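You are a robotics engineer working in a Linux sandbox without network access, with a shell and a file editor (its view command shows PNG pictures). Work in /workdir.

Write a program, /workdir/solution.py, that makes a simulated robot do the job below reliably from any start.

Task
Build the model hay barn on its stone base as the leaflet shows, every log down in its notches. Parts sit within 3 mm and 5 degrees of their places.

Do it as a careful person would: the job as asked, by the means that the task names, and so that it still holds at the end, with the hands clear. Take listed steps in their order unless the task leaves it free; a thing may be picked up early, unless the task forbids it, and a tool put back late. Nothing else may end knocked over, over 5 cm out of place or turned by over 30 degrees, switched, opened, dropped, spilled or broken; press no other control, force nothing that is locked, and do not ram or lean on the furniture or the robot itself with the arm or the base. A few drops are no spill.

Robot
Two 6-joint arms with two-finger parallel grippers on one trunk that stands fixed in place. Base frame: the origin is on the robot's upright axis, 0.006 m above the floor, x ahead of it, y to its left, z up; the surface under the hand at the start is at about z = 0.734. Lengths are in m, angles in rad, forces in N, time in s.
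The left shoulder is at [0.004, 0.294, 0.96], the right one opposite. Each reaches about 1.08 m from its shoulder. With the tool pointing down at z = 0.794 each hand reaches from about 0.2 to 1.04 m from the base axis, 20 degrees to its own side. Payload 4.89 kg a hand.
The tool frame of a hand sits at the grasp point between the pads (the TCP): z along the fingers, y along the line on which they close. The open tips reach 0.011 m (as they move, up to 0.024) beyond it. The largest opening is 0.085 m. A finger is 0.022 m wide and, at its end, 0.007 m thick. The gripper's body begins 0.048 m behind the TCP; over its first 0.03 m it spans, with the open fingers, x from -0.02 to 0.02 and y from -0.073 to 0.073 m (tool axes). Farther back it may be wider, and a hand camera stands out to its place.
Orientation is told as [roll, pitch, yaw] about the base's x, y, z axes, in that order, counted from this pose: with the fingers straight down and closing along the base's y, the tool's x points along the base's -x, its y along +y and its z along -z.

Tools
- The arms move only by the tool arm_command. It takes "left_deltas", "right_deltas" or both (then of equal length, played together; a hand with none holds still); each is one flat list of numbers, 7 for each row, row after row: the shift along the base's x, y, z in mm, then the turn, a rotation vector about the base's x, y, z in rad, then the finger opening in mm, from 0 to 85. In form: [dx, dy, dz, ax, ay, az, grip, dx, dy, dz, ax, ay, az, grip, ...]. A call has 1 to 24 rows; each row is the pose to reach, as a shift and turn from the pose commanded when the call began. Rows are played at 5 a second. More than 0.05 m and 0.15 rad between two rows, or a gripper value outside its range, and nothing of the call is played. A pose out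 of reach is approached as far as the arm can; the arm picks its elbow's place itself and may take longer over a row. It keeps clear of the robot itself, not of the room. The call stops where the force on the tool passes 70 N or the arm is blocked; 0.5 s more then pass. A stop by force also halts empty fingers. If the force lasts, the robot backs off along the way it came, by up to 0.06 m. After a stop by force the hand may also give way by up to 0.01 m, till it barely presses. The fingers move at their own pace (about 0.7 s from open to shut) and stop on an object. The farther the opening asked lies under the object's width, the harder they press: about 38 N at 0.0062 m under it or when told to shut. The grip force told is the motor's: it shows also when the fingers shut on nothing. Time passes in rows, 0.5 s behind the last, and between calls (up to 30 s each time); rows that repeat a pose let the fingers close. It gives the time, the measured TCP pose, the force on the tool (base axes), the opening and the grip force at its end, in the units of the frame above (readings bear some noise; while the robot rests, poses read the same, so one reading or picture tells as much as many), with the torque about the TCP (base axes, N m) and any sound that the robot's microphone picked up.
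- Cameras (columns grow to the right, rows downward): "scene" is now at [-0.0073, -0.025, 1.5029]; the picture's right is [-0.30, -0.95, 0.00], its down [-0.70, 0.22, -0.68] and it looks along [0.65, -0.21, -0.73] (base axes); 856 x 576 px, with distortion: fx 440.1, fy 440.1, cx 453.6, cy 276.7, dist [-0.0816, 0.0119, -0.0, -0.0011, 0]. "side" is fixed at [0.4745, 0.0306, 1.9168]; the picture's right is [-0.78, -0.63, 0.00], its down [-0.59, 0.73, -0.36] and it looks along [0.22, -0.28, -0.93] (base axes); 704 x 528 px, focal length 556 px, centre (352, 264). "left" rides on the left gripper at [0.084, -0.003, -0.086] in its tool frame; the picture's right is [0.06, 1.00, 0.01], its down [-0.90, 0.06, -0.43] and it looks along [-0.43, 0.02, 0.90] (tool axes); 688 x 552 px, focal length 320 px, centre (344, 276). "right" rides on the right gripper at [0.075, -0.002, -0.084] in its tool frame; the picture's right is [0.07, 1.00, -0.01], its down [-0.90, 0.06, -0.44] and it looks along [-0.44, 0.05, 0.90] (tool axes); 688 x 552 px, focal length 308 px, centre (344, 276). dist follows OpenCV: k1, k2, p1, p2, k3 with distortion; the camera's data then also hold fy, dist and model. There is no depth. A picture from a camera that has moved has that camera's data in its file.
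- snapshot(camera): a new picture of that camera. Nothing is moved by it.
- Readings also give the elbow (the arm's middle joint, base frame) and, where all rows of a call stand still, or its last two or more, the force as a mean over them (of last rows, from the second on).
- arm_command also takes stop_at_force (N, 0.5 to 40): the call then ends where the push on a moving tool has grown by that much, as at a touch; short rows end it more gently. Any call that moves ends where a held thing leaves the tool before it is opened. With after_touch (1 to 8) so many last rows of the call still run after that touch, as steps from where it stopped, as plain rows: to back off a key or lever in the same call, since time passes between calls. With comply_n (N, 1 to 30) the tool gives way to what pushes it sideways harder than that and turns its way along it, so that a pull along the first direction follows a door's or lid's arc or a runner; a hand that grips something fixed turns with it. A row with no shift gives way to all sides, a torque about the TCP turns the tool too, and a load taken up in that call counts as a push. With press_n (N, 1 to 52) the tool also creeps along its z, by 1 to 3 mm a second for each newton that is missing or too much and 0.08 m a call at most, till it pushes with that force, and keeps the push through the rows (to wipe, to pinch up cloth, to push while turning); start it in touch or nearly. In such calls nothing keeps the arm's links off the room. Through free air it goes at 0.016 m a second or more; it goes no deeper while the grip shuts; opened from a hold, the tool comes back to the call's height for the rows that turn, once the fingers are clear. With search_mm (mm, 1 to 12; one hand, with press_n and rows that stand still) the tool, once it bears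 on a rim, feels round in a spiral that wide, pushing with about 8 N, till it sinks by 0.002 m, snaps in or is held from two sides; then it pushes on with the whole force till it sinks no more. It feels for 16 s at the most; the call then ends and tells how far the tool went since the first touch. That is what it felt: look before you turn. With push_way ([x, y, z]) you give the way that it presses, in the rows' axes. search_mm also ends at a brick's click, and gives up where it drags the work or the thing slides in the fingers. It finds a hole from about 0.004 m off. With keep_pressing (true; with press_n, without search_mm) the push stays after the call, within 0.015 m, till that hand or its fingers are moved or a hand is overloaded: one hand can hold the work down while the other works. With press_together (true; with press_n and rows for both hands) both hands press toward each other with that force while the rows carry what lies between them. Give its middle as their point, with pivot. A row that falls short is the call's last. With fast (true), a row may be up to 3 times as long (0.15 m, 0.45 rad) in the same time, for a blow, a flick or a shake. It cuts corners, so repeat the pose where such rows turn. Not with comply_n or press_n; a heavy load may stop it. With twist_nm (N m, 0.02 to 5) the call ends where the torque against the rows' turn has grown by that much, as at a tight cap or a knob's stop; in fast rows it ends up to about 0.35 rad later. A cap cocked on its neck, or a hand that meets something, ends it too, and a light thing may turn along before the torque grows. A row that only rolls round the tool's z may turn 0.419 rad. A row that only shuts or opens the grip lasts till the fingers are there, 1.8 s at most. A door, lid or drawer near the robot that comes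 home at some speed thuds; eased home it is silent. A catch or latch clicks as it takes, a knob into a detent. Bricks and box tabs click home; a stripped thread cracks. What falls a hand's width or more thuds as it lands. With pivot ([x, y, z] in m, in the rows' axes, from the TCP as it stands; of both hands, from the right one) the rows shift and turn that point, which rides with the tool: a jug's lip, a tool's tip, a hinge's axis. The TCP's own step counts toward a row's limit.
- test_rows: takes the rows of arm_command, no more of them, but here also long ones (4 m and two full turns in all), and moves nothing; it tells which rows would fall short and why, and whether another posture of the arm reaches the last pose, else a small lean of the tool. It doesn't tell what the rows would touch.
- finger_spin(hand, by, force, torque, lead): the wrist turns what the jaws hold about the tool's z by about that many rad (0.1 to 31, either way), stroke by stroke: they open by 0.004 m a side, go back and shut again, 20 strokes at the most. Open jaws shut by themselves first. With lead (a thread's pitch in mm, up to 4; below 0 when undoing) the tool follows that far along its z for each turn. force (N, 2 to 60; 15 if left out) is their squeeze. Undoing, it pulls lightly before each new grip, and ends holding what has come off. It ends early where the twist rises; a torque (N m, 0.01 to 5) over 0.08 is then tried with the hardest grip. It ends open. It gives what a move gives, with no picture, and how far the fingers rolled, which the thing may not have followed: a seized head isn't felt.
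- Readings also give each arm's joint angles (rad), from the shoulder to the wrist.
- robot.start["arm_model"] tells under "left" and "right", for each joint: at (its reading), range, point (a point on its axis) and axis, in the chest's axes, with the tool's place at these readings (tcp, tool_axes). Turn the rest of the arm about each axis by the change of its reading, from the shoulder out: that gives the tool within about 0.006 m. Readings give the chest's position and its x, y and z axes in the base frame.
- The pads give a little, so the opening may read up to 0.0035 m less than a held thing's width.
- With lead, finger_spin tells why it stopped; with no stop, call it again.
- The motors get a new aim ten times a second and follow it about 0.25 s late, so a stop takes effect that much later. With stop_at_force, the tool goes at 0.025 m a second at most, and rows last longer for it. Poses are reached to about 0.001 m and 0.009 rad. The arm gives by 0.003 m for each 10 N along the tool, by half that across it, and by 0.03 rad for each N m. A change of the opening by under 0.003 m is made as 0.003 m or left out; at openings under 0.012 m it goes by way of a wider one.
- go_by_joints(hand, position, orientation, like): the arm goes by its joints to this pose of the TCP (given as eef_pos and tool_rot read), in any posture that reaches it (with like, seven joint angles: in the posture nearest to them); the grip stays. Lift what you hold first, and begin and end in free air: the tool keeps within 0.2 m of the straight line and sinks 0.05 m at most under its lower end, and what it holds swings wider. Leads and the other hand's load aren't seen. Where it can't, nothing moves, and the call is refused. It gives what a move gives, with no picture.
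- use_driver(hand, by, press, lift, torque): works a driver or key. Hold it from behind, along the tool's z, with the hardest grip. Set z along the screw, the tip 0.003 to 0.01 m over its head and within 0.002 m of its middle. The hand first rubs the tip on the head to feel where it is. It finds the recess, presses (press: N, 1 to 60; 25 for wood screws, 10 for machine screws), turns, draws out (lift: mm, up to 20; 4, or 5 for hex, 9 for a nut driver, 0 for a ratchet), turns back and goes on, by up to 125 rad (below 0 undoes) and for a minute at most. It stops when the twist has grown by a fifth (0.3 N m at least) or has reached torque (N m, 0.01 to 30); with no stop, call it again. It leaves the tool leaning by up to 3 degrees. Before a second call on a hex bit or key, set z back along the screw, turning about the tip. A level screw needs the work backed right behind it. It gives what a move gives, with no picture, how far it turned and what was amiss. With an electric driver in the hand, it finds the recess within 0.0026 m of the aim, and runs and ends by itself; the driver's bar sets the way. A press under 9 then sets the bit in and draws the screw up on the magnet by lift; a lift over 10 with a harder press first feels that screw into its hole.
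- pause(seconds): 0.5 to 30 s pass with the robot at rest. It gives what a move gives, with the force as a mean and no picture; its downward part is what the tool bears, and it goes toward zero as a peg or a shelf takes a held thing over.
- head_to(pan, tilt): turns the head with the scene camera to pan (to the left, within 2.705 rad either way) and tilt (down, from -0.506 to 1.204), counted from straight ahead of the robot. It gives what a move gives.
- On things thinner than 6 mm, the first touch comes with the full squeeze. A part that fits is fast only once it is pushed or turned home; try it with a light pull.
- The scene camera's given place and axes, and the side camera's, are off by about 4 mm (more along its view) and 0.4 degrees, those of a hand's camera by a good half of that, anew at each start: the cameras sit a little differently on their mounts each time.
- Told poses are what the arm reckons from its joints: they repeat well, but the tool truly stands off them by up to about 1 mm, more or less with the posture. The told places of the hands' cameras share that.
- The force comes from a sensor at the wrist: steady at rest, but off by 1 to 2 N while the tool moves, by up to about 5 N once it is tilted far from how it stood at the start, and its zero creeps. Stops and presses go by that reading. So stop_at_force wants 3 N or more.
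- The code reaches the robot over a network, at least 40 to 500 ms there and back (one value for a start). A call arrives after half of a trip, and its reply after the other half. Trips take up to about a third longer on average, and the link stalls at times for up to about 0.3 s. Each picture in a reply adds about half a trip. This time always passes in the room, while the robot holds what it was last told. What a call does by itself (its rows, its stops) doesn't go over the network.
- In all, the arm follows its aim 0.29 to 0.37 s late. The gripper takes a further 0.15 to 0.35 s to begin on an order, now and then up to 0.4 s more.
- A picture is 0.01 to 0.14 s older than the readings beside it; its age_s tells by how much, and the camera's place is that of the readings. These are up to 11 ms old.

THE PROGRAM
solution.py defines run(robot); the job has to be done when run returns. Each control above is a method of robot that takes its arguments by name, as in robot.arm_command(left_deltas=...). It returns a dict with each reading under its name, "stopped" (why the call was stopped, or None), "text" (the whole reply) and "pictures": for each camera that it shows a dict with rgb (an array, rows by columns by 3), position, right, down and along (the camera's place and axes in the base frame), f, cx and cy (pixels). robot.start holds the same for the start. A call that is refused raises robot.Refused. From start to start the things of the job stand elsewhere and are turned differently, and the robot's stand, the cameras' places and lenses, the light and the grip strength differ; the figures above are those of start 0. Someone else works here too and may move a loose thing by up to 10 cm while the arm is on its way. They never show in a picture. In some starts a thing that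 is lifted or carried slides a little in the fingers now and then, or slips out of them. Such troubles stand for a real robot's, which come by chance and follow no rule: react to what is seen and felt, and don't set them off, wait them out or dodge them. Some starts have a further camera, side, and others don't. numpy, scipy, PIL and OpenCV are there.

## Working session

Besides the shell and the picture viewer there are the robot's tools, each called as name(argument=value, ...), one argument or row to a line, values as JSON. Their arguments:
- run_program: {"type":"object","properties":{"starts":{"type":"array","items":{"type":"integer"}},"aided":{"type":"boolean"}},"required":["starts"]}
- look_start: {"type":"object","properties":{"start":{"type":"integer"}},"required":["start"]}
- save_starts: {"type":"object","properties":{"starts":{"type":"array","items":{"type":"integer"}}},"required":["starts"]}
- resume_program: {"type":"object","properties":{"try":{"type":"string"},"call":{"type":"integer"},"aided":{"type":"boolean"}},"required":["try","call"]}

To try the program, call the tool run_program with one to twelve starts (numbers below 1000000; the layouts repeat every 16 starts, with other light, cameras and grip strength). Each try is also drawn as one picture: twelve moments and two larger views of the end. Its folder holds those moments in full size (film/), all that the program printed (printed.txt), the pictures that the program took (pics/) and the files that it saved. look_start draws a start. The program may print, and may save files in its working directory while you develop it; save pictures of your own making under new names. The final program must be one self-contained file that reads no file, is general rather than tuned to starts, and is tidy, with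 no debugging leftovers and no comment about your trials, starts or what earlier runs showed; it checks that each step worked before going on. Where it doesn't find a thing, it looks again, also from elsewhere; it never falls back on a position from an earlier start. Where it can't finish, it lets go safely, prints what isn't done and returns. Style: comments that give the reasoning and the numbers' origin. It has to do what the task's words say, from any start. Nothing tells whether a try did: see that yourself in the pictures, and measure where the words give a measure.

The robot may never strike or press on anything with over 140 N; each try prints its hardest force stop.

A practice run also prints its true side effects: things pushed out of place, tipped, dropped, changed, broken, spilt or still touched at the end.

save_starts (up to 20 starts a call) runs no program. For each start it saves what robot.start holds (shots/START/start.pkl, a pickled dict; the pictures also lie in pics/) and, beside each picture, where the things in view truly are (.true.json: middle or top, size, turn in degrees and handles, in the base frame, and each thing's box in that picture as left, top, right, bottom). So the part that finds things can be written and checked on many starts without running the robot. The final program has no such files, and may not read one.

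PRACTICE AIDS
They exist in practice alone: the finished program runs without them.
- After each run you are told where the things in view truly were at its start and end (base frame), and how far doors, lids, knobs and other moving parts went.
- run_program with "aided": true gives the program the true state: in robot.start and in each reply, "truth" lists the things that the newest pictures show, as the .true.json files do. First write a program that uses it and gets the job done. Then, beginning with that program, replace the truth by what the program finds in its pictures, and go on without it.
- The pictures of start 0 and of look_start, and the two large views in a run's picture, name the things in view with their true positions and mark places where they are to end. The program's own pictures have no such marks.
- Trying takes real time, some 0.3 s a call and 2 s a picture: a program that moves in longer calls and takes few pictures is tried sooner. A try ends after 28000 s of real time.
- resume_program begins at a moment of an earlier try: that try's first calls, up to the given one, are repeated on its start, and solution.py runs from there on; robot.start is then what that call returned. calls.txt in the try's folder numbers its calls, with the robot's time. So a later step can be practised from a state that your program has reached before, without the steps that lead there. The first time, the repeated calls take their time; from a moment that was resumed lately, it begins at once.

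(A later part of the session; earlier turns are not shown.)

```bash
cd /workdir && cat src/40_table.py
```

```text
# --------------------------------------------------------------------------
# What lies where on the table
# --------------------------------------------------------------------------

TOLD_HEIGHT = 734.0   # good for a first look only: the true height is measured on the base
TABLE_SIZE = 850, 1190   # its depth and width, as measured in the head's pictures
LEAFLET_WIDTH = 430.0
CELL = 2.5            # the spacing of the grids that are laid over the table top
IN_PLACE = 2.2        # the task allows 3 mm; the rest is left for the error of measuring
OUT_OF_PLACE = 3.2    # what has once been found in its place isn't taken down for less than this


def plane_grid(T, low, high):
    """Points in the x-y plane of pose T, as an array of shape rows x columns x 3."""
    x, y = np.meshgrid(*(np.arange(a, b, CELL) for a, b in zip(low, high)), indexing="ij")
    return apply(T, np.stack([x, y, 0 * x], -1))


def profile(points, angle, half_range):
    """How many points lie at each distance along a level direction, and these distances."""
    counts, bounds = np.histogram(points[:, :2] @ (np.cos(angle), np.sin(angle)),
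                                  int(2 * half_range / CELL), (-half_range, half_range))
    return gaussian_filter1d(counts.astype(float), 1.0), bounds[:-1] + CELL / 2


def strongest_bar(points):
    """A level pose along the narrow strip that holds the most of these points, and half its length."""
    middle = points.mean(0)
    strips = []
    for angle in np.arange(0.5, 180, 2) * DEG:
        counts, offsets = profile(points - middle, angle + np.pi / 2, 300)
        contrast = gaussian_filter1d(counts, 2) - 0.6 * gaussian_filter1d(counts, 7)
        strips.append((contrast.max(), angle, offsets[contrast.argmax()]))
    _, angle, offset = max(strips)
    T = pose(middle, Z * angle) @ pose(Y * offset)
    local = apply(inv(T), points)
    xs = np.sort(local[abs(local[:, 1]) < 8, 0])
    xs = max(np.split(xs, np.flatnonzero(np.diff(xs) > 8) + 1), key=len)   # the longest unbroken stretch
    return T @ pose(X * (xs[0] + xs[-1]) / 2), (xs[-1] - xs[0]) / 2


def off_place(shape, T, place):
    """How far a part at T lies from where it would at `place`: the worst of its
    corners, along each of the place's axes, and whichever way round fits best."""
    corners = shape.middle + 0.7 * (shape.corners - shape.middle)   # drawn in to about the notches
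    return min((abs(apply(inv(place) @ P, corners) - corners).max(0) for P in alike(shape, T)), key=norm)


def seat_error(shape, T, place):
    lengthwise, across, height = off_place(shape, T, place)
    return max(np.hypot(lengthwise, across), height)


class Part:
    """A loose part; `grain` is the mm per pixel of the picture that placed it."""

    def __init__(self, shape, T, grain=0.0):
        self.shape, self.T, self.grain = shape, max(alike(shape, T), key=lambda P: P[2, 2]), grain

    @property
    def middle(self):
        return apply(self.T, self.shape.middle)

    def overlaps(self, other):
        spine = apply(self.T, self.shape.middle + np.outer(np.linspace(-1, 1, 15), X * self.shape.half_length))
        slack = 3 * max(self.grain, other.grain) + 3
        return (other.shape.distance(apply(inv(other.T), spine)) < slack).mean() > 0.4


class Table:
    """The table top, the leaflet, the barn as far as it is built, and the loose parts."""

    def __init__(self, picture):
        """A first idea of it all, from a picture of the head's camera."""
        ahead = plane_grid(pose(Z * TOLD_HEIGHT), (450, -500), (950, 300))
        self.head_colours, self.head_error = View(picture, camera_pose(picture)).colours(ahead), SAME
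        self.find_top(self.head_view(picture), TOLD_HEIGHT)
        self.head_colours = self.head_view(picture).colours(self.cells)
        self.barn, self.built, self.loose = self.find_base(self.head_view(picture)), [(BASE, SAME)], []

    def head_view(self, picture):
        return View(picture, self.head_error @ camera_pose(picture), self.head_colours)

    def align(self, picture):
        """Once a hand's camera has measured the base, that tells the
        table's height and how far the head's camera is off."""
        view = self.head_view(picture)
        seen = best_of(view, self.built, self.barn, grid((30, 2), (30, 2)))
        seen, _ = fit([view], self.built, seen, (3, 3, 0.1, 0.001, 0.001, 0.01))
        self.head_error = pose(self.barn[:3, 3] - seen[:3, 3])
        self.find_top(self.head_view(picture), self.barn[2, 3])

    @property
    def cells(self):
        return plane_grid(self.top, self.low, self.high)

    @property
    def height(self):
        return self.top[2, 3]

    def on_top(self, points, inset):
        local = apply(inv(self.top), points)[..., :2]
        return ((local > self.low + inset) & (local < self.high - inset)).all(-1)

    def find_top(self, view, height):
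        """The top's edges are where the count of blue cells jumps, which it
        does most sharply when counting square to them."""
        cells = plane_grid(pose(Z * height), (200, -1200), (1600, 1000))
        pixels = view.project(cells)
        blue = cells[view.shows(pixels) & (abs(sample(view.warmth, pixels)) < 0.12)]

        def edges(angle, size):
            counts, distances = profile(blue, angle, 1800)
            jumps = gaussian_filter1d(counts, 2, order=1)
            spans = range(int((size - 30) / CELL), int((size + 30) / CELL))
            return max((pairs.max(), *distances[pairs.argmax() + np.array([0, span])])
                       for span in spans for pairs in [jumps[:-span] - jumps[span:]])

        outlines = {angle: np.array([edges(angle, TABLE_SIZE[0]), edges(angle + np.pi / 2, TABLE_SIZE[1])])
                    for angle in np.arange(-30, 30, 0.5) * DEG}
        angle = max(outlines, key=lambda a: outlines[a][:, 0].sum())
        self.top, (_, self.low, self.high) = pose(Z * height, Z * angle), outlines[angle].T
        self.find_leaflet(view)

    def best_match(self, image, pattern, reach, angles):
        """Where on the top, and at which of these angles to it, a pattern fits an image
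        of the cells best.  The pattern is a function of x and y, out to `reach`."""
        found = []
        for angle in angles:
            x, y, _ = plane_grid(turned(Z, -angle), (-reach, -reach), (reach + 1, reach + 1)).transpose(2, 0, 1)
            score = cv2.filter2D(image, -1, pattern(x, y), borderType=cv2.BORDER_CONSTANT)
            found.append((score.max(), angle, score.argmax()))
        _, angle, cell = max(found)
        T = self.top @ turned(Z, angle)
        T[:3, 3] = self.cells.reshape(-1, 3)[cell]
        return T

    def find_leaflet(self, view):
        """The leaflet is the wide grey patch at the back, with blue before and beside
        its foot.  With the wall behind it, it is kept as an obstacle."""
        def framed(x, y):
            inside = (x > 0) & (abs(y) < LEAFLET_WIDTH / 2)
            return (x < 100) * (3 * inside - 2.0 * ((x > -10) & (abs(y) < LEAFLET_WIDTH / 2 + 15)))

        grey = sample(view.warmth, view.project(self.cells)).clip(0.15, 0.33) - 0.15
        # Only the strip round its foot counts: what stands higher shows farther back, and fanned out.
        grey[:len(grey) * 2 // 3] = grey[len(grey) * 7 // 8:] = 0
        foot = self.best_match(grey, framed, 250, np.arange(-8, 9) * DEG)
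        # It leans back by over 15 degrees; counting on 12 leaves some room.
        card = prism(1, np.array([-0.51, 0.51]) * LEAFLET_WIDTH, [(0, 0), (64, 300), (200, 300), (200, 0)])
        wall = block((self.high[0], self.high[0] + 100), (self.low[1], self.high[1]), (0, 600))
        self.backdrop = Shape("leaflet and wall", [Convex(apply(inv(self.top) @ foot, card.corners)), wall], 10.0)

    def find_base(self, view):
        """Roughly where the base lies: its two sills are light grey bars on a dark plate."""
        def sills(x, y):
            return ((abs(x) < 95) & (abs(abs(y) - SIDE_WALL) < LOG / 2)) - 0.3 * ((abs(x) < 120) & (abs(y) < 85))

        cells = self.cells + Z * (SILL_TOP - 3)
        pixels = view.project(cells)
        light = np.log(sample(view.light, pixels) + 10)
        bars = cv2.morphologyEx(light, cv2.MORPH_TOPHAT, np.ones((17, 17), np.uint8)).clip(0, 0.5)
        bars *= (abs(sample(view.warmth, pixels) - 0.38) < 0.18) & self.against_top(view, cells)
        return self.best_match(bars, sills, 150, np.arange(0, 180, 3) * DEG)

    def against_top(self, view, points):
        """Which points are seen against the table top, not the leaflet or the wooden walls."""
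        rays = points - view.eye
        back = inv(self.top)
        hidden = self.backdrop.hides(apply(back, view.eye), apply(back, points.reshape(-1, 3)))
        return (self.on_top(view.eye + rays * (self.height - view.eye[2]) / rays[..., 2:], 12)
                & ~hidden.reshape(points.shape[:-1]))

    def standing(self):
        """The barn's pieces as (shape, pose in the base frame)."""
        return [(shape, self.barn @ inner) for shape, inner in self.built]

    def lying(self, but=None):
        return [(part.shape, part.T) for part in self.loose if part is not but]

    def next_step(self):
        """The shape that the leaflet asks for next and its free seats, or None when the barn is built."""
        for shape, seats in STEPS:
            free = [seat for seat in seats if not any(seat is taken for _, taken in self.built)]
            if free:
                return shape, free
        return None

    def bearers(self):
        """The slice of `built` that the next part goes on: the course below, or the gables and the ridge log."""
        shape = self.next_step()[0]
        end = len(self.built) - (self.built[-1][0] is shape)
        return slice(max(end - (3 if shape is PANEL else 2), 0), end)

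    def least_support(self):
        """The share of the barn's edges that a picture must bear out.  The higher the walls, the more lie in shade."""
        return max(0.7 - 0.02 * len(self.built), 0.54)

    def counts(self):
        return Counter(shape for shape, _ in self.built + self.lying())

    def missing(self):
        return KIT - self.counts()

    def is_askew(self, part):
        """Whether a part doesn't simply stand on the table the right way up."""
        return part.T[2, 2] < np.cos(6 * DEG) or part.T[2, 3] > self.height + 4

    def all_in_sight(self, view, shape, T):
        """With a piece of it hidden, a long log could pass for a short one."""
        spine = apply(T, shape.middle + np.outer(np.linspace(-1.12, 1.12, 15), X * shape.half_length))
        hidden = any(s.hides(apply(inv(P), view.eye), apply(inv(P), spine)).any() for s, P in self.standing())
        return view.shows(view.project(spine)).all() and not hidden

    def observe(self, view):
        """Bring the list of loose parts up to date with a picture.  Returns
        the places where it shows wood that is no part standing on the table."""
        open_view = view.clear & ~grown(view.paint(self.standing()) > 0, 2)

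        def gone(part):
            slack = int(3 * max(part.grain / view.grain(part.middle), 1)) + 1
            seen = open_view & (view.paint([(part.shape, part.T)]) > 0)
            bare = seen & ~grown((view.warmth > 0.25) | ~open_view, slack)
            return view.shows(view.project(part.middle)) and bare.sum() > max(0.15 * seen.sum(), 30)

        self.loose = [part for part in self.loose if not gone(part)]
        # What was only seen coarsely, and shows better in this picture, is found anew.
        coarse = [part for part in self.loose if part.grain > max(view.grain(part.middle), 1.3)
                  and self.all_in_sight(view, part.shape, part.T)]
        self.loose = [part for part in self.loose if part not in coarse]
        open_view &= ~grown(view.paint(self.lying()) > 0, 1)
        puzzling = self.find_parts(view, open_view, 0.56, 0.5)
        if GABLE in self.missing():
            # Gables may be hardly warmer than the leaflet or a panel's board.  Then their edges must tell.
            open_view &= ~grown(view.paint([(self.backdrop, self.top)]) > 0, 4)
            puzzling += self.find_parts(view, open_view, 0.36, 0.72)
        self.loose += [old for old in coarse if not any(old.overlaps(part) for part in self.loose)]
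        return [place for place in puzzling if clearance(place[None], self.standing() + self.lying())[0] > LOG]

    def find_parts(self, view, open_view, least_warmth, least_support):
        """Add the parts that explain the warm bars in `open_view`, and strike
        them out there.  Returns the places of the bars that are left."""
        cells = self.cells + Z * 14   # about the height at which a log is widest
        pixels, puzzling = view.project(cells), []
        wood = view.shows(pixels) & (sample(view.warmth * open_view, pixels) > least_warmth)
        wood[wood] = self.against_top(view, cells[wood])
        while (patch := largest_patch(wood)).sum() * CELL ** 2 > 700:
            seed, half_length = strongest_bar(cells[patch])
            wood &= (abs(apply(inv(seed), cells))[..., :2] > (half_length + 3, LOG / 2)).any(2)
            if half_length < SHORT.half_length / 2:
                continue
            seed[2, 3] = self.height
            shape, T, support = identify(view, seed, open_view, self.standing() + self.lying())
            if support > least_support and self.on_top(T[:3, 3], 10):
                open_view &= view.paint([(shape, T)]) == 0
                wood &= sample(1.0 * grown(~open_view, 2), pixels) < 0.5
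                part = Part(shape, T, view.grain(apply(T, shape.middle)))
                if self.all_in_sight(view, shape, T) and not any(part.overlaps(other) for other in self.loose):
                    self.loose.append(part)
                    continue
            puzzling.append(seed[:3, 3])
        return puzzling

    def sort_out(self, views, place):
        """Like observe, but for parts that lie anyhow round `place`, from pictures taken side by side."""
        floor = plane_grid(pose((*place[:2], self.height)), (-230, -230), (230, 230))
        points, in_sight, wooden = wood_surface(views, floor)
        eye = views[0].eye

        def gone(shape, T):
            # Seen through: the rays that should end on it go on by more than the depth's noise.
            def hits(ends):
                return shape.hides(apply(inv(T), eye), apply(inv(T), ends[::3, ::3][in_sight[::3, ::3]])).sum()

            rays = unit(points - eye)
            return hits(points - 9 * rays * wooden[..., None]) > 0.3 * hits(points + 300 * rays) + 10

        self.loose = [part for part in self.loose if not gone(part.shape, part.T)]
        # Where glare hides the grain the depth errs, so a timber has fallen only if its edges are gone too.
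        fallen = [i for i, piece in enumerate(self.standing())
                  if i and gone(*piece) and self.measure_built(views, i) is None]
        if fallen:
            self.loose += [Part(*piece) for i, piece in enumerate(self.standing())
                           if i > fallen[0] and i not in fallen]
            del self.built[fallen[0]:]
        stray = in_sight & wooden & self.against_top(views[0], points)
        while self.missing():
            known = self.standing() + self.lying()
            stray[stray] = clearance(points[stray], known) > 7
            patch = largest_patch(stray & grown(~grown(~stray, 2), 4))
            if patch.sum() * (CELL / 2) ** 2 < 900:
                break
            warmth = np.median(sample(views[0].warmth, views[0].project(points))[patch])
            found = [entry for shape in self.missing() if abs(shape.solids[0].warmth - warmth) < 0.35
                     for entry in lay_into(views, shape, points[patch], known) if entry[0] > 0.45]
            LOG_("  stray", patch.sum(), round(warmth, 2), [(e[1].name, desc(e[2]), round(e[0], 2)) for e in [likeliest(views[0], found, known)]] if found else None)
            if found:
                self.loose.append(Part(*likeliest(views[0], found, known)[1:]))
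            else:
                stray &= ~patch
        self.check_top(views)
        # What was hit may have been nudged.
        for part in self.loose:
            T, support = fit(views[1:], [(part.shape, SAME)], part.T, (3, 3, 1, 0.02, 0.01, 0.03),
                             self.standing() + self.lying(part), colour_reach=(6,))
            if support > 0.6:
                part.T = T
        # What lies in a seat whose turn it is needn't be laid again.
        for part in sorted(self.loose, key=lambda part: part.T[2, 3] + 100 * (part.shape is PANEL)):
            shape, seats = self.next_step() or (None, [])
            for seat in seats:
                if part.shape is shape and seat_error(shape, part.T, self.barn @ seat) < IN_PLACE:
                    self.loose.remove(part)
                    self.built.append((shape, seat))

    def measure_built(self, views, index):
        """The pose of one of the barn's pieces, or None if the views don't show it in or near its seat."""
        others = self.standing() + self.lying()
        shape, place = others.pop(index)
        # Only a panel is free to slide along its seat.
        T = best_of(views[0], [(shape, SAME)], place, grid((40 if shape is PANEL else 4, 1), (3, 1)), others)
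        T, support = fit(views, [(shape, SAME)], T, (3, 3, 3, 0.03, 0.03, 0.03), others, reach=(6, 3, 2))
        # Over 100 samples is most of a part.  With less in sight, a neighbour's edges may pass for its own.
        in_sight = np.mean([len(view.edges(shape, T, others)[0]) for view in views]) > 100
        LOG_("  top", index, in_sight, round(support, 2), round(seat_error(shape, T, place), 1), desc(inv(place) @ T))
        return T if in_sight and support > (0.62 if shape is PANEL else 0.72) else None

    def check_top(self, views):
        """A blow may lift the top timbers out of their notches, or push the walls
        askew.  What has to be laid again counts as loose, with all that came after."""
        standing = self.standing()
        seen = {i: self.measure_built(views, i) for i in range(max(len(standing) - 3, 1), len(standing))}
        for i, T in seen.items():
            shape, place = standing[i]
            T = place if T is None else T
            # Leaning walls are set upright by the next timber that is laid, and the last one is the ridge log.
            error = seat_error(shape, T, place) if i >= RIDGE else off_place(shape, T, place)[2]
            if error > OUT_OF_PLACE or i > len(self.built):
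                self.loose.append(Part(shape, T))
                del self.built[i:]


def clearance(points, things):
    """How far each point lies from the nearest of these (shape, pose) pairs."""
    return np.min([shape.distance(apply(inv(T), points)) for shape, T in things], axis=0)


def identify(view, seed, open_view, others):
    """Which part, standing about along `seed`, explains the picture best:
    its shape, its pose, and the support of its edges (0 if its colours are wrong)."""
    tried = []
    for shape in KIT:
        pieces = [(shape, SAME)]
        T = best_of(view, pieces, seed, grid((36, 3), (8, 2), FIXED, FIXED, FIXED, (3 * DEG, 1.5 * DEG)), others)
        T, support = fit([view], pieces, T, (8, 4, 0.7, 0.003, 0.003, 0.05), others, colour_reach=(8, 4))
        expected = view.paint([(shape, T)])
        inside = open_view & (expected > 0)
        seen, expected = view.warmth[inside], cv2.GaussianBlur(expected, (0, 0), 1.4)[inside]
        if shape is GABLE and len(seen):
            expected *= np.clip(np.percentile(seen, 60) / PALE_WOOD, 0.6, 1)
        gain = np.sum(seen - abs(seen - expected) - 1.0 * (seen < 0.15))
        # Wood where a panel has its grey board is some other part.
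        gain -= np.sum(seen > expected + 0.35)
        tried.append((gain * (0.5 + support), shape, T, support * (gain > 0.6 * expected.sum())))
    return max(tried, key=lambda found: found[0])[1:]


def lay_into(views, shape, points, others):
    """Lay a part into points on its surface.  Returns for each way up that is tried: a score
    from 0 to 1 for how well it fits these points and the pictures, its shape and its pose."""
    points = points[::len(points) // 300 + 1]
    bar = strongest_bar(points)[0]
    own = abs(apply(inv(bar), points)[:, 1]) < LOG
    girth = norm((shape.high - shape.middle)[1:]) + 4
    for _ in range(5):
        middle = points[own].mean(0)
        axis = np.linalg.svd(points[own] - middle, full_matrices=False)[2][0]
        off_axis = norm(np.cross(points - middle, axis), axis=1)
        own = off_axis <= max(girth, np.percentile(off_axis, 30))
    ends = np.percentile((points[own] - middle) @ axis, (1, 99))
    # The points lie on the side that faces the camera, so the part's middle is behind them.
    frame = along(middle + axis * ends.mean() + 9 * unit(middle - views[0].eye), axis)
    unseen, tried = 6 + 2 * round(abs(shape.half_length - np.ptp(ends) / 2) / 2), []

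    def gaps(T):
        return shape.distance(apply(inv(T), points) + shape.middle)

    for roll in range(0, 180 if shape in LOGS else 360, 30):
        # Things come to rest on a face far more often than on an edge.
        on_face = roll % 90 == 0
        free, T = 0.01 if on_face else 0.2, frame @ turned(X, roll * DEG)
        for cutoff in (12, 6):
            T = nudged(T, solve(lambda x: gaps(nudged(T, x)), 0.05 * own, (4, 8, 8, free, 0.1, 0.1), cutoff))
        spine = along(T[:3, 3], T[:3, 0])
        pieces = [(shape, inv(spine) @ T @ pose(-shape.middle))]
        moves = grid((unseen, 2), (4, 2), (4, 2), FIXED, FIXED, (8 * DEG * on_face, 2 * DEG))
        spine = best_of(views[0], pieces, spine, moves, others)
        spine, support = fit(views[1:], pieces, spine, (4, 4, 4, free, 0.05, 0.05), others, (6,), (4, 3, 2))
        T = spine @ pieces[0][1]
        on_surface = np.mean(abs(gaps(T @ pose(shape.middle))) < 5)
        tried.append((support * min(on_surface + 0.25, 1) * (1 if on_face else 0.88), shape, T))
    return tried
```

```bash
cd /workdir && cat src/50_plan.py
```

```text
# --------------------------------------------------------------------------
# Planning: which hand takes which part how, and along which way
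# --------------------------------------------------------------------------

HOVER = 60.0   # lifted by this much, a part or a fingertip passes over a gable on the table
OVER_SEAT = 25.0
LOOKOUT = 260.0   # from this height a hand's camera has a part and its surroundings in view


def hold_of(shape, face, offset):
    """How deep the fingertips may go (as y and z on the part) and how wide the part is between
    them.  They come from `face`, counted in quarter turns from the part's top, and end a few
    mm short of what the part may be lying on."""
    if shape is PANEL:
        return [((0, BOARD_TOP + 2.5), POLE_WIDTH), ((22 * face, BOARD_TOP / 2), BOARD_TOP),
                ((0, 4), PANEL_WIDTH)][abs(face)]
    height = gable_height(offset) if shape is GABLE else LOG
    return [((0, max(3.5, height - 28)), LOG), (((3.5 - LOG / 2) * face, height / 2), height),
            ((0, min(height - 6, 26)), LOG)][abs(face)]


class Grasp:
    """A way to hold a part: `offset` along it, the tool pitched along it (the
    camera's side up if above 0), or rolled across it to reach farther."""

    def __init__(self, shape, face, offset, pitch, roll):
        tip, self.width = hold_of(shape, face, offset)
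        self.face = face
        # 5 mm to spare on each side still lets a finger into the 20 mm between neighbours.
        self.opening = min(round(self.width * (1 + abs(roll) / 2) + 10), 85)
        self.cost = abs(offset) / 25 + abs(pitch) / (15 * DEG) + abs(roll) / (2.5 * DEG)
        # The pads bear 8 mm from their tips, and are 22 mm wide.
        pad = pose((offset, *tip), -X * face * np.pi / 2) @ pose(Z * (8 * np.cos(pitch) + 11 * abs(np.sin(pitch))))
        tool = turned(Y, np.pi + pitch) @ pose(Z * (8 - tip_reach(self.width)))
        # Rolled, the lower finger needs room.
        self.tool = pad @ pose(Z * (self.opening / 2 + 5) * abs(np.sin(roll)), X * roll) @ tool
        self.params = face, offset, round(pitch / DEG), round(roll / DEG)  # LOG_


@lru_cache(maxsize=None)
def grasps(shape, faces=(0,), rolls=(0,)):
    """The grasps of a part, the plainest first."""
    def offsets(face):
        # They keep off the notches and the panel's stones.  A gable that lies flat has only the two
        # horns beside its top notch to bear on.  A panel is held with an end in the camera's view.
        if shape is GABLE and face % 2:
            return -12, 12
        if shape is PANEL:
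            return -14, -28
        half = {SHORT: (9, 18, 60), LONG: (20, 40, 84), GABLE: (18, 36, 60)}[shape]
        return 0, *half, *np.negative(half)

    return sorted((Grasp(shape, face, offset, pitch * DEG, roll * DEG)
                   for face in faces for offset in offsets(face)
                   for pitch in range(-32, 49, 8) for roll in rolls), key=lambda grasp: grasp.cost)


def backed_off(T, distance):
    """A tool pose drawn back between the open fingers, as steeply upward as that allows."""
    return pose(distance * unit(Z - T[2, 1] * T[:3, 1])) @ T


def too_close(a, A, b, B, margin):
    if norm(apply(A, a.middle) - apply(B, b.middle)) > a.radius + b.radius + margin:
        return False
    relative = inv(B) @ A
    for one, other, T in ((a, b, relative), (b, a, inv(relative))):
        points = apply(T, one.points)
        points = points[((points > other.low - margin) & (points < other.high + margin)).all(1)]
        if len(points) and other.distance(points).min() < margin:
            return True
    return False


class Move:
    """One carry: an arm takes `part`, seen as being at pose `start`, and lets it go at pose `end`
    on the barn's `seat`.  Without a seat it is set down on the table, the right way up."""

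    def __init__(self, arm, grasp, part, start, end=None, seat=None):
        self.arm, self.grasp, self.part, self.start, self.end, self.seat = arm, grasp, part, start, end, seat

    def cost(self):
        strains = [self.arm.strain(T @ self.grasp.tool) for T in (self.start, self.end)]
        return (norm((self.end - self.start)[:3, 3]) / 250
                + sum(roll ** 2 / 8 + max(stretch - 780, 0) / 40 for stretch, roll in strains))


class Slide:
    """For a part that can't be gripped where it lies: the shut fingertips
    press on its top at pose `tool` and draw it over the table by `shift`."""

    def __init__(self, arm, part, tool, shift):
        self.arm, self.part, self.tool, self.shift = arm, part, tool, shift


class Planner:
    def __init__(self, table, arms):
        self.table, self.arms = table, arms
        self.failed = []   # tool poses at which a grasp didn't work
        self.taken = []    # (shape, pose) pairs for which there turned out to be no room

    def other(self, arm):
        return self.arms[arm is self.arms[0]]

    def obstacles(self, but=None):
        table = self.table
        return [*table.standing()[::-1], (table.backdrop, table.top), *table.lying(but)]

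    def is_clear(self, arm, T, opening, obstacles, margin, load=None):
        """Whether the hand at T, its load and the wrist keep off the table and the obstacles."""
        bodies = [(hand_shape(round(opening)), T)] + ([(load[0], T @ load[1])] if load else [])
        if any(apply(P, shape.corners)[:, 2].min() < self.table.height + margin for shape, P in bodies):
            return False
        forearm, corner, outward = arm.wrist(T[:3, 3], T[:3, 2])
        links = np.array([0.8 * forearm + 0.2 * arm.shoulder, forearm, (forearm + corner) / 2,
                          corner - 25 * outward, corner + 50 * outward])
        room = 60 + margin   # the wrist's housings are 100 to 120 mm thick
        return links[:, 2].min() > self.table.height + room and not any(
            shape.distance(apply(inv(P), links)).min() < room
            or any(too_close(*body, shape, P, margin) for body in bodies) for shape, P in obstacles)

    def can_stand(self, arm, T, opening, obstacles, approach=HOVER):
        """Whether the hand can come down to T with its fingers open."""
        poses = [T, backed_off(T, approach / 3), backed_off(T, approach)]
        return (T[2, 2] < -0.5 and arm.reaches(T) and arm.reaches(poses[-1])
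                and not any(norm((T - failed) * (40, 40, 40, 1)) < 6 for failed in self.failed)
                and all(self.is_clear(arm, P, opening, obstacles, 1.5) for P in poses))

    def is_covered(self, part):
        return any(too_close(part.shape, raised(part.T, lift), *other, -2.5)
                   for lift in (12, 28, 44, 60) for other in self.table.standing() + self.table.lying(part))

    def is_on_barn(self, part):
        """Whether a part leans against the barn or lies on it, perhaps with other loose parts between."""
        return self.table.is_askew(part) and any(too_close(part.shape, raised(part.T, -sunk), *piece, 6)
                                                 for sunk in range(0, 100, 20) for piece in self.table.standing())

    def seatings(self, shape):
        """The ways (cost, arm, grasp, the part's pose, seat) to put such a part on the barn now."""
        wanted, seats = self.table.next_step()
        barn, obstacles, found = self.table.barn, self.obstacles(), []
        seats = [seat for seat in seats if not any(too_close(wanted, raised(barn @ seat, lift), *other, 0)
                                                   for lift in (3, OVER_SEAT) for other in self.table.lying())]
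        # A panel has 3.8 mm of room between the hooks and the ridge log, and comes down clear of both.
        # On the roof's far side it may be out of reach at its slope.  It is then held flatter
        # and let go with its upper edge on the gables; it tips the last bit by itself.
        edge = pose(-Y * PANEL_WIDTH / 2)
        tilts = [(flatter / 4, pose(-1.4 * Y) @ edge @ turned(X, flatter * DEG) @ inv(edge))
                 for flatter in (0, 7, 14, 21)] if shape is PANEL else [(0, SAME)]
        ways = sorted(((grasp.cost + cost, grasp, tilt) for grasp in grasps(shape) for cost, tilt in tilts),
                      key=lambda way: way[0])
        for cost, grasp, tilt in ways if shape is wanted else ():
            # A much more awkward way is worse than setting the part down to take it anew.
            if found and cost > found[0][0] + 2.2:
                break
            found += [(cost, arm, grasp, T, seat) for arm in self.arms for seat in seats
                      for T in alike(shape, barn @ seat @ tilt)[:2]
                      if self.can_stand(arm, T @ grasp.tool, grasp.opening, obstacles, OVER_SEAT)]
        return found

    def next_move(self):
        """What to carry or slide next, or None if nothing can be done."""
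        table = self.table
        shape = table.next_step()[0]
        free = [part for part in table.loose if not self.is_covered(part)]
        wanted = [part for part in table.loose if part.shape is shape]
        # What has fallen on or against the barn must go first.  If no wanted
        # part can be taken, it may help to clear away one of its neighbours.
        on_barn = [part for part in free if self.is_on_barn(part)]
        beside = [part for part in free if any(part is not other and too_close(
            part.shape, part.T, other.shape, other.T, 22) for other in wanted)]
        for parts in (on_barn, [part for part in wanted if part in free], beside):
            move = self.straight_to_seat([part for part in parts if part.shape is shape])
            # While no seat can be got at, it is no use to shift what lies on the table.
            if parts and not move and (parts is on_barn or self.seatings(shape)):
                move = self.to_table(parts, (0,)) or self.to_table(parts, (1, -1, 2)) or self.slide(parts)
            if move:
                return move
        return None

    def straight_to_seat(self, parts):
        if not parts:
            return None
        # These parts are no obstacle to their own seating.
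        loose, self.table.loose = self.table.loose, [p for p in self.table.loose if [p] != parts]
        seatings, self.table.loose = self.seatings(parts[0].shape), loose
        moves = [(cost, Move(arm, grasp, part, start, end, seat)) for cost, arm, grasp, end, seat in seatings
                 for part in parts for start in alike(part.shape, part.T)[:2]]
        return next((move for _, move in sorted(moves, key=lambda entry: entry[0] + entry[1].cost())
                     if self.can_take(move)), None)

    def can_take(self, move):
        return self.can_stand(move.arm, move.start @ move.grasp.tool, move.grasp.opening, self.obstacles(move.part))

    def to_table(self, parts, faces):
        """Any way to take one of these parts by one of these faces."""
        # A panel's pole is too low for a rolled hand to get a hold on it.
        moves = [Move(arm, grasp, part, start) for part in parts
                 for grasp in grasps(part.shape, faces, (0,) if part.shape is PANEL else (0, -10, 10, -18, 18))
                 for arm in sorted(self.arms, key=lambda arm: norm(arm.shoulder - part.middle))
                 for start in alike(part.shape, part.T)[:2]]
        for move in sorted(moves, key=lambda move: move.grasp.cost):
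            load = move.part.shape, inv(move.grasp.tool)
            if self.can_take(move) and (not move.grasp.face or self.meeting(move.arm, load, move.grasp.opening)):
                return move
        return None

    def slide(self, parts):
        """The shortest slide that brings one of these parts into the open and within easy reach."""
        table = self.table
        for distance, part in itertools.product(range(40, 420, 30), parts):
            shape, obstacles = part.shape, self.obstacles(part)
            for angle in np.arange(0, 360, 15) * DEG:
                shift = distance * (level(part.T) @ turned(Z, angle))[:3, 0]
                end = pose(shift) @ part.T
                # Pushed sideways at its top, a gable or a log falls over.
                if ((shape is PANEL or abs(np.sin(angle)) < 0.6)
                        and table.on_top(apply(end, shape.corners), 30).all()
                        and any(arm.reaches(arm.tool_pose(part.middle + shift + Z * HOVER), 20) for arm in self.arms)
                        and not any(too_close(shape, end, *other, 22) for other in obstacles)
                        and not any(too_close(shape, pose(gone * unit(shift)) @ part.T, *other, min(gone / 8 - 5, 6))
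                                    for gone in range(20, distance, 20) for other in obstacles)
                        and (found := self.pressing(part, shift))):
                    return found
        return None

    def pressing(self, part, shift):
        """A slide of this part by this shift, with the tool as upright as it can be; or None."""
        obstacles, lengthwise = self.obstacles(part), unit(shift) @ part.T[:3, 0]
        # Drawn lengthwise, a part also follows a finger on its leading end.
        offsets = [0, 0.75 * part.shape.half_length * np.sign(lengthwise)][:2 if abs(lengthwise) > 0.8 else 1]
        for offset, lean, arm, roll in itertools.product(
                offsets, np.arange(0, 51, 10) * DEG, self.arms, (0, 2.8, -2.8, 1.4, -1.4)):
            # The tips creep ahead on the part as they draw it, so they begin a little behind.
            plumb = part.middle + offset * part.T[:3, 0] - 2.5 * unit(shift) + np.outer(np.arange(60, -20, -0.5), Z)
            top = plumb[(clearance(plumb, [(part.shape, part.T)]) < 0.3).argmax()]
            outward = unit((top - arm.shoulder) * (1, 1, 0))
            T = arm.tool_pose(top, np.sin(lean) * outward - np.cos(lean) * Z, roll)
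            # It is the lowest edge of the tips that bears.
            T = T @ pose((*((11, 7) * (3 * T[2, :2] / max(np.sin(lean), 0.1)).clip(-1, 1)), -tip_reach(0)))
            if all(self.can_stand(arm, pose(t * shift) @ T, 0, obstacles) for t in (0, 1, 0.5, 0.25, 0.75)):
                return Slide(arm, part, T, shift)
        return None

    def free_spot(self, arm, face):
        """A pose on the table for the part in this hand, with `face` up; if
        possible one from which it can be taken straight to its seat."""
        table, (shape, held), obstacles = self.table, arm.load, self.obstacles() + self.taken
        now = arm.aim @ held
        resting = turned(Z, np.arctan2(now[1, 0], now[0, 0])) @ turned(X, face * np.pi / 2)
        # If the part has slid deep into the fingers, it is their tips that come to the table first.
        hand = apply(inv(held), hand_shape(round(arm.width + 14)).corners)
        resting = raised(resting, -apply(resting, np.vstack([shape.corners, hand]))[:, 2].min())
        places = table.cells[::16, ::16].reshape(-1, 3)
        detour = norm(places - now[:3, 3], axis=1) + 0.5 * norm(places - table.barn[:3, 3], axis=1)
        takers = list(dict.fromkeys(way[1:3] for way in self.seatings(shape) if not face))[:2]
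        for choosy in (bool(takers), False):
            for place, turn in itertools.product(places[np.argsort(detour)], sorted(range(-150, 181, 30), key=abs)):
                T = pose(place, Z * turn * DEG) @ resting
                if not (arm.reaches(T @ inv(held), 15) and table.on_top(apply(T, shape.corners), 45).all()):
                    continue
                handy = [(taker, P @ grasp.tool, grasp.opening) for taker, grasp in takers
                         for P in alike(shape, T)[:2] if taker.reaches(P @ grasp.tool, 25)]
                if ((handy or not choosy) and not any(too_close(shape, T, *other, 25) for other in obstacles)
                        and self.can_stand(arm, raised(T, 2) @ inv(held), arm.width + 14, obstacles)
                        and (not choosy or any(self.can_stand(*way, obstacles) for way in handy))):
                    return T
        return None

    def meeting(self, giver, load, opening):
        """A part that lay on its side or back is turned up by passing it to the other hand, which
        takes it from its top.  Returns that hand's grasp, its tool pose on the part, and a pose for
        the part at which the two hands come from above left and above right; or None."""
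        (shape, held), taker, obstacles = load, self.other(giver), self.obstacles()
        giving = inv(held)
        middle = np.mean([arm.shoulder for arm in self.arms], 0) + 500 * X
        cells = self.table.cells[::24, ::24].reshape(-1, 3)
        places = sorted((cell + Z * height for cell in cells[self.table.on_top(cells, 110)]
                         for height in (80, 130, 190) if norm((cell - middle)[:2]) < 280),
                        key=lambda place: place[2] + 0.3 * norm((place - middle)[:2]))
        pairs = ((grasp, P @ grasp.tool) for grasp in grasps(shape) for P in alike(shape))
        fitting = ((grasp, taking) for grasp, taking in pairs if -0.7 < giving[:3, 2] @ taking[:3, 2] < 0.3
                   and not any(too_close(hand_shape(opening), giving @ pose(-Z * a),
                                         hand_shape(grasp.opening), taking @ pose(-Z * b), 6)
                               for a, b in ((0, 0), (0, 25), (25, 0))))
        for grasp, taking in itertools.islice(fitting, 4):
            up, left = -unit(giving[:3, 2] + taking[:3, 2]), giver.sign * unit(taking[:3, 2] - giving[:3, 2])
            between = pose(shape.middle)
            between[:3, :3] = np.column_stack([np.cross(left, up), left, up])
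            for place, turn in itertools.product(places, (0, -25, 25)):
                T = pose(place, Z * turn * DEG) @ inv(between)
                if (giver.reaches(T @ giving, 40) and taker.reaches(T @ taking, 40)
                        and self.is_clear(giver, T @ giving, opening, obstacles, 20, load)
                        and self.is_clear(taker, T @ taking, grasp.opening, obstacles, 20)):
                    return grasp, taking, T
        return None

    def lookout(self, point):
        """An arm, and a pose for it, well clear of everything, from which to look at a point.
        It is the nearer arm, unless one has a load: that one looks, from as low as will do."""
        arm = min(self.arms, key=lambda arm: (not arm.load, norm(arm.shoulder - point)))
        for back in range(20, 400, 20):
            T = arm.viewpoint(np.array([*point[:2], self.table.height]), 170 if arm.load else LOOKOUT, back)
            if self.is_clear(arm, T, 85, self.obstacles(), 30 if arm.load else 60, arm.load):
                break
        return arm, T

    def way(self, arm, goal, opening):
        """Tool poses from where the hand is to the goal, or None."""
        opening, step = max(opening, arm.width), 30 if arm.load else 40
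        first, last = (self.out_from_under(arm, T, opening) for T in (arm.aim, goal))
        corners = self.crossing(arm, first, last, opening, step)
        if corners is None:
            return None
        # The arm cuts corners unless their rows are repeated.
        leaving = [] if first is arm.aim else arm.line(arm.aim, first, 10) + [first] * 2
        entering = [goal] if last is goal else [last] * 2 + arm.line(last, goal, 10)
        return leaving + [T for A, B in zip(corners, corners[1:]) if norm(A - B) > 0.01
                          for T in arm.line(A, B, 1.2 * step)] + entering

    def out_from_under(self, arm, T, opening):
        """T, or else the nearest pose beside it, if the hand and its load can rise from there past the eaves."""
        def open_above(P):
            return all(self.is_clear(arm, arm.drawn_in(raised(P, lift)), opening, self.table.standing(), 8, arm.load)
                       for lift in range(12, 110, 12))

        if not open_above(T):
            for distance, side in itertools.product(range(10, 250, 10), (Y, -Y, X, -X)):
                out = pose(self.table.barn[:3, :3] @ side * distance) @ T
                if arm.reaches(out) and open_above(out) and all(
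                        self.is_clear(arm, P, opening, self.obstacles(), 0, arm.load) for P in arm.line(T, out, 8)):
                    return out
        return T

    def crossing(self, arm, first, last, opening, step):
        """The corners of a way between two poses, or None: a straight line, lifted or drawn toward
        the robot where something is in the way.  A load is carried low, so that it can't fall far."""
        other, ends = self.other(arm), (first, last)
        obstacles = [*self.obstacles(), (hand_shape(round(other.width)), other.aim), *other.carried()]
        if arm.load:
            ends = [raised(T, min(first[2, 3], last[2, 3]) - T[2, 3]) for T in ends]
        line = [ends[0], *arm.line(*ends, step)[:-1], ends[1]]
        detours = sorted(itertools.product((0, 30, 60, 110), range(0, 330, 15)), key=lambda d: 3 * d[0] + d[1])

        def corner(i, back, up):
            back *= 0 < i < len(line) - 1
            return arm.drawn_in(pose(Z * up - back * self.table.top[:3, 0]) @ line[i])

        def margin(T):
            # Near its two ends a way can't keep farther off than they are.
            return min(12, *(0.3 * norm((T - end)[:2] * (70, 70, 70, 1)) for end in ends))

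        @lru_cache(maxsize=None)
        def passes(i, before, after):
            return all(margin(T) < 1 or self.is_clear(arm, T, opening, obstacles, margin(T), arm.load)
                       for T in arm.line(corner(i, *before), corner(i + 1, *after), 14))

        index, needed = np.arange(len(line)), np.zeros((len(line), 2))
        needed[[0, -1], 1] = (first - ends[0])[2, 3], (last - ends[1])[2, 3]
        # The arm cuts corners, so a detour begins a step early and is ramped.
        # The ramp is checked in its turn, since it may lead up into the eaves.
        ramp = step * np.maximum(abs(index[:, None] - index) - 1, 0)[..., None]
        while True:
            aside = [tuple(detour) for detour in (needed - ramp).max(1)]
            blocked = [i for i in index[:-1] if not passes(i, *aside[i:i + 2])]
            if not blocked:
                return [first, *(corner(i, *aside[i]) for i in index), last]
            for i in blocked:
                least = np.max(aside[i:i + 2], 0)
                detour = next((d for d in [tuple(least), *detours] if (d >= least).all() and passes(i, d, d)), None)
                if detour is None:
                    return None
                needed[i:i + 2] = np.maximum(needed[i:i + 2], detour)
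```

```bash
cd /workdir && sed -n 1,290p src/60_job.py
```

```text
# --------------------------------------------------------------------------
# The job
# --------------------------------------------------------------------------

TOUCH = 4.0       # N: just over the noise of a moving wrist sensor, and too little to shift the base
WELL_IN = 2.7     # this near to its seat a part is past the notches' bevels, and drops home when let go
PATIENCE = 120    # steps of work: each of the 17 parts takes one or two, and each setback a few more


class Setback(Exception):
    """A step didn't work out.  With `place`, things there have to be looked at anew."""

    def __init__(self, message, place=None):
        super().__init__(message)
        self.place = place


class BarnSetback(Setback):
    """A setback after which the barn itself has to be looked at anew."""


class Builder:
    def __init__(self, robot):
        self.robot = robot
        self.arms = [Arm(robot, "left"), Arm(robot, "right")]
        self.table = self.planner = None
        self.grasps = {}         # how each arm last took hold of a part
        self.doubts = []         # places that have to be looked at anew
        self.barn_in_doubt = False
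        self.tries = Counter()   # how often each seat has been tried
        self.unfound = None      # the parts that the last search of the table didn't turn up
        self.dead_ends = 0

    # ---- moving about

    def go(self, arm, goal, opening=None):
        opening = arm.opening if opening is None else opening
        way = self.planner.way(arm, goal, opening)
        arrived = way and arm.follow(way, opening)
        self.check_load(arm)
        if not arrived:
            raise Setback(f"the {arm.side} arm didn't get through")

    def travel(self, arm, goal, opening=None):
        self.park(self.planner.other(arm))
        self.go(arm, goal, opening)

    def park(self, arm):
        if norm(arm.aim - arm.rest) > 20:
            self.go(arm, arm.rest)

    def check_load(self, arm):
        if arm.load and arm.width < BOARD_TOP / 2:
            (shape, held), arm.load = arm.load, None
            LOG_("drop at", desc(arm.tool), "barn", desc(inv(self.table.barn) @ arm.tool))
            raise Setback(f"a {shape.name} slipped out", apply(arm.tool @ held, shape.middle))

    # ---- finding things

    def head_picture(self, pan):
        self.robot.head_to(pan=pan, tilt=0.8)
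        return self.robot.snapshot(camera="scene")["pictures"]["scene"]

    def survey(self):
        """Find the table and the base."""
        for arm in self.arms:
            calibrated = arm.calibrate_on_fingers()
            arm.move(arm.rest)
            if not (calibrated or arm.calibrate_on_fingers()):
                print(f"the {arm.side} camera doesn't make out its fingers; going by its told place")
        for pan in (-0.2, 0.1, -0.5):
            picture = self.head_picture(pan)
            self.table = Table(picture)
            self.planner = Planner(self.table, self.arms)
            if self.find_barn():
                self.table.align(picture)
                self.table.observe(self.table.head_view(picture))
                self.measure_base()
                return
            for arm in self.arms:
                self.park(arm)
        raise Setback("the stone base is nowhere to be seen")

    def measure_base(self):
        """Each hand measures the base from several sides.  The arms are off their told poses by about
        a millimetre, each in its own way; from here on they go by the mean of what they have seen."""
        table, seen = self.table, {}
        for arm in self.arms:
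            matches = []
            for height, roll in ((200, -2), (200, 0), (200, 2), (120, 1.5), (120, 0), (120, -1.5)):
                T = arm.viewpoint(table.barn[:3, 3], height, 0) @ turned(Z, roll)
                if self.planner.is_clear(arm, T, 85, self.planner.obstacles(), 20):
                    self.travel(arm, T, 85)
                    view = arm.look(table)
                    T = best_of(view, table.built, table.barn, grid((6, 1), (6, 1), (4, 2)))
                    T, support = fit([view], table.built, T, (2, 2, 2, 0.01, 0.01, 0.01), reach=(4, 3, 2))
                    matches += [view.match(BASE, T, 2)] if support > 0.65 else []
            if matches:
                seen[arm] = arm.calibrate_on_base(matches, table.barn)
        if seen:
            table.barn = level(np.mean([T for T, _ in seen.values()], 0))
            table.top[2, 3] = table.barn[2, 3]
        for arm, (T, runout) in seen.items():
            arm.correct((table.barn - T)[:3, 3], runout)

    def look_at(self, point):
        arm, T = self.planner.lookout(point)
        self.travel(arm, T, None if arm.load else 85)
        return arm, arm.look(self.table)

    def find_barn(self):
        """Measure from above where the barn stands.  Returns whether it was found."""
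        table = self.table
        near = grid((27, 3), (27, 3), (20, 5), FIXED, FIXED, (4 * DEG, 2 * DEG))
        wide = grid((44, 4), (44, 4), FIXED, FIXED, FIXED, (30 * DEG, 3 * DEG))
        # Someone may have moved it by up to 10 cm.  Each place gets a look of its
        # own, since with the base half out of sight one sill passes for the other.
        around = sorted(grid((75, 75), (75, 75)), key=norm)
        for step, moves in [(SAME, [near])] + [(step, [wide, near]) for step in around]:
            T = table.barn @ step
            arm, view = self.look_at(T[:3, 3])
            others = arm.carried() + table.lying()
            for batch in moves:
                T = best_of(view, table.built, T, batch, others)
            T, support = fit([view], table.built, T, (3, 3, 5, 0.002, 0.002, 0.03), others, reach=(5, 3, 2))
            LOG_("base", desc(T), round(support, 2))
            if support > table.least_support():
                walls = [(shape, T @ inner) for shape, inner in table.built[1:]]
                base, _ = fit([view], table.built[:1], T, (2, 2, 0.1, 1e-4, 1e-4, 0.02), walls + others, (), (4, 3, 2))
                # Anything less is better measured by see_barn, or is the lean of
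                # the walls: each course of two logs has 0.4 mm of play to either side.
                if min(seat_error(BASE, P, table.barn) for P in (T, base)) > 1.5 + 0.2 * len(table.built):
                    table.barn = level(T)
                return True
        return False

    def take_stock(self):
        """See every part from near, and look all over the table for any that are still missing."""
        table, seen_from = self.table, []
        cells = table.cells
        spots = [cells[int(i * len(cells)), int(j * cells.shape[1])]
                 for j in (0.87, 0.62, 0.38, 0.13) for i in (0.75, 0.47, 0.18)]
        while True:
            coarse = [part.middle for part in table.loose if part.grain > 1.6]
            to_see = [place for place in coarse if all(norm((place - p)[:2]) > 40 for p in seen_from)]
            if to_see:
                # From left to right, so that each arm comes out only once.
                first = max(to_see, key=lambda place: place[1])
                place = np.mean([place for place in to_see if norm(place - first) < 250], 0)
                place = first if any(norm(place - p) < 40 for p in seen_from) else place
            elif table.missing() and spots:
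                place = spots.pop(0)
            else:
                return
            seen_from.append(place)
            puzzling = table.observe(self.look_at(place)[1])
            LOG_("stock", place, len(coarse), len(table.loose), puzzling)
            for odd in puzzling:
                if table.missing() and not to_see and norm((odd - place)[:2]) < 220:
                    self.study(odd)

    def study(self, place):
        """Find out how things lie round a place, however they may have fallen."""
        arm, view = self.look_at(place)
        views, middle = [view], arm.aim
        for shift in (X, Y, -X, -Y):
            self.go(arm, arm.drawn_in(middle @ pose(45 * shift)))
            views.append(arm.look(self.table))
        self.table.sort_out(views, place)
        LOG_("studied", place, len(self.table.loose), len(self.table.built), [s.name for s in self.table.missing()])

    def see_part(self, view, part):
        """Measure a loose part from near.  Returns whether the picture bears it out."""
        others, found = self.table.standing() + self.table.lying(part), []
        askew = self.table.is_askew(part)
        spread = (3, 3, 1.5, 0.05, 0.02, 0.03) if askew else (3, 3, 0.5, 0.003, 0.003, 0.03)
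        moves = grid((30, 1), (4, 1)) if askew else grid((36, 1), (14, 1), FIXED, FIXED, FIXED, (3 * DEG, DEG))
        frame = along(part.middle, part.T[:3, 0])
        attitude = inv(frame) @ part.T @ pose(part.shape.middle)
        # From afar, a log's length or the side that it lies on may have been mistaken.
        for shape, roll in itertools.product(LOGS, (0, np.pi / 2)) if part.shape in LOGS else [(part.shape, 0)]:
            pieces = [(shape, attitude @ turned(X, roll) @ pose(-shape.middle))]
            T = best_of(view, pieces, frame, moves, others)
            T, support = fit([view], pieces, T, spread, others, reach=(4, 3, 2))
            found.append((support, shape, T @ pieces[0][1]))
        support, shape, T = likeliest(view, found, others)
        LOG_(" pick", askew, shape is part.shape, desc(inv(part.T) @ T), [round(entry[0], 2) for entry in found])
        if support > 0.62:
            part.shape, part.T, part.grain = shape, Part(shape, T).T, 0.0
        return support > 0.62

    def see_load(self, arm):
        """Returns a picture from this hand, in which its load has been measured."""
        view = arm.look(self.table)
        if not self.measure_load(arm, view):
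            raise Setback(f"the {arm.load[0].name} can't be made out in the fingers")
        return view

    def measure_load(self, arm, view):
        """Find how the part sits in the fingers, where it may have slid or swung.  Returns whether that worked."""
        (shape, held), others = arm.load, self.table.standing()
        pads = pose(Z * (tip_reach(arm.width) - 8))
        pieces, found = [(shape, inv(pads) @ held)], []
        slid = grid((12, 1), FIXED, (14, 2), FIXED, (12 * DEG, 2 * DEG))
        # This near to the camera, a millimetre is up to five pixels.
        fine = grid((1, 0.5), (1.5, 0.5), (2, 1), FIXED, (2 * DEG, DEG), (2 * DEG, DEG))
        crooked = grid(FIXED, FIXED, (14, 2), (28 * DEG, 4 * DEG), (36 * DEG, 3 * DEG))
        lengthwise = np.array([pose(shift * held[:3, 0]) for shift in range(-100, 101)])
        for moves, spread in (([fine, slid, lengthwise, fine], (2, 0.5, 2, 0.01, 0.04, 0.01)),
                              ([crooked, lengthwise, crooked, slid, fine], (2, 1, 2, 0.05, 0.04, 0.03))):
            T = view.tool @ pads
            for batch in moves:
                T = best_of(view, pieces, T, batch, others)
            T, support = fit([view], pieces, T, spread, others, reach=(5, 3, 2))
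            LOG_("  held", desc(inv(held) @ inv(view.tool) @ T @ pieces[0][1]), round(support, 2), round(arm.width, 1))
            found.append((support, inv(view.tool) @ T @ pieces[0][1]))
            if support > 0.8:
                break
        support, held = max(found, key=lambda entry: entry[0])
        if support > 0.6:
            arm.load = shape, held
            return True
        # It may have slipped out this very moment; then the fingers shut now.
        arm.grip(0)
        self.check_load(arm)
        return False

    def see_barn(self, view, others):
        """Measure the base, and the timbers that bear the next part.  The walls may lean a little, since
        the notches have play, so what is returned is the barn's pose as these timbers tell it."""
        table = self.table
        standing, bearers = table.standing(), table.bearers()
        T = best_of(view, table.built, table.barn, grid((4, 1), (4, 1), FIXED, FIXED, FIXED, (DEG, DEG)), others)
        top, support = fit([view], table.built[bearers], T, (2, 2, 0.25, 0.001, 0.001, 0.02),
                           standing[:bearers.start] + standing[bearers.stop:] + others)
        base, base_support = fit([view], table.built[:1], table.barn, (0.5, 0.5, 0.05, 1e-4, 1e-4, 0.003),
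                                 standing[1:] + others, reach=(5, 3, 2))
        in_sight = len(view.edges(BASE, base, standing[1:] + others)[0]) > 80
        LOG_("  base", desc(inv(table.barn) @ base)[[0, 1, 2, 5]], round(base_support, 2), in_sight, "lean", desc(inv(table.barn) @ top)[[0, 1, 2, 5]], round(support, 2))
        # From this near, each timber's own play is more than a pixel, so together they may fit badly.
        if support < 0.4 or in_sight and max(support, base_support) < table.least_support():
            raise BarnSetback("the barn doesn't look as it should")
        if in_sight and base_support > 0.6:
            # The base may creep a little as it is built on.  The mean damps the error of one picture.
            table.barn = level((table.barn + raised(base, table.height - base[2, 3])) / 2)
        return top

    # ---- taking a part

    def close_on(self, arm, goal, grasp, shape):
        """Go the last bit to the goal and shut the fingers, or else come back."""
        start = arm.aim
        if arm.move(goal, step=5, stop_at_force=TOUCH + 1):
            arm.grip(0)
            LOG_("  gripped", arm.reply["clock"], round(arm.width, 1), arm.force)
            # The pads give by up to 3.5 mm.
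            if arm.width > BOARD_TOP / 2 and abs(arm.width - grasp.width) < 5:
                self.grasps[arm] = grasp
                return
            arm.grip(max(grasp.opening, min(arm.width + 6, 85)))
        arm.move(start, step=10)
        self.planner.failed.append(goal)
        raise Setback(f"the fingers didn't get hold of the {shape.name}", goal[:3, 3])

    def approach(self, arm, part, goal, opening):
        """Hover over the goal and measure the part from there, since it may have been moved."""
        table, hover = self.table, backed_off(goal, HOVER)
        # Wide open, the fingers hide less of the part.
        wide = self.planner.is_clear(arm, hover, 70, self.planner.obstacles(part), 4)
        self.travel(arm, hover, max(opening, 70) if wide else opening)
        view = arm.look(table)
        if not self.see_part(view, part):
            table.loose.remove(part)
            table.observe(view)
            self.planner.failed.append(goal)
            moved = not table.missing() and not any(part.overlaps(other) for other in table.loose)
            table.loose = [other for other in table.loose if not part.overlaps(other)]
            raise Setback(f"the {part.shape.name} doesn't lie as it did", None if moved else part.middle)
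        table.observe(view)

    def slide(self, move):
        arm, part, expected = move.arm, move.part, move.part.middle
        self.approach(arm, part, move.tool, 0)
        goal = pose(part.middle - expected) @ move.tool
        arm.move(raised(goal, HOVER / 2), opening=0)
        touched = self.lower(arm, goal, -Z)
        LOG_("  touch", desc(inv(goal) @ arm.tool), (arm.tool - goal)[:3, 3], arm.force)
        if touched and (arm.tool - goal)[2, 3] < 5:
```

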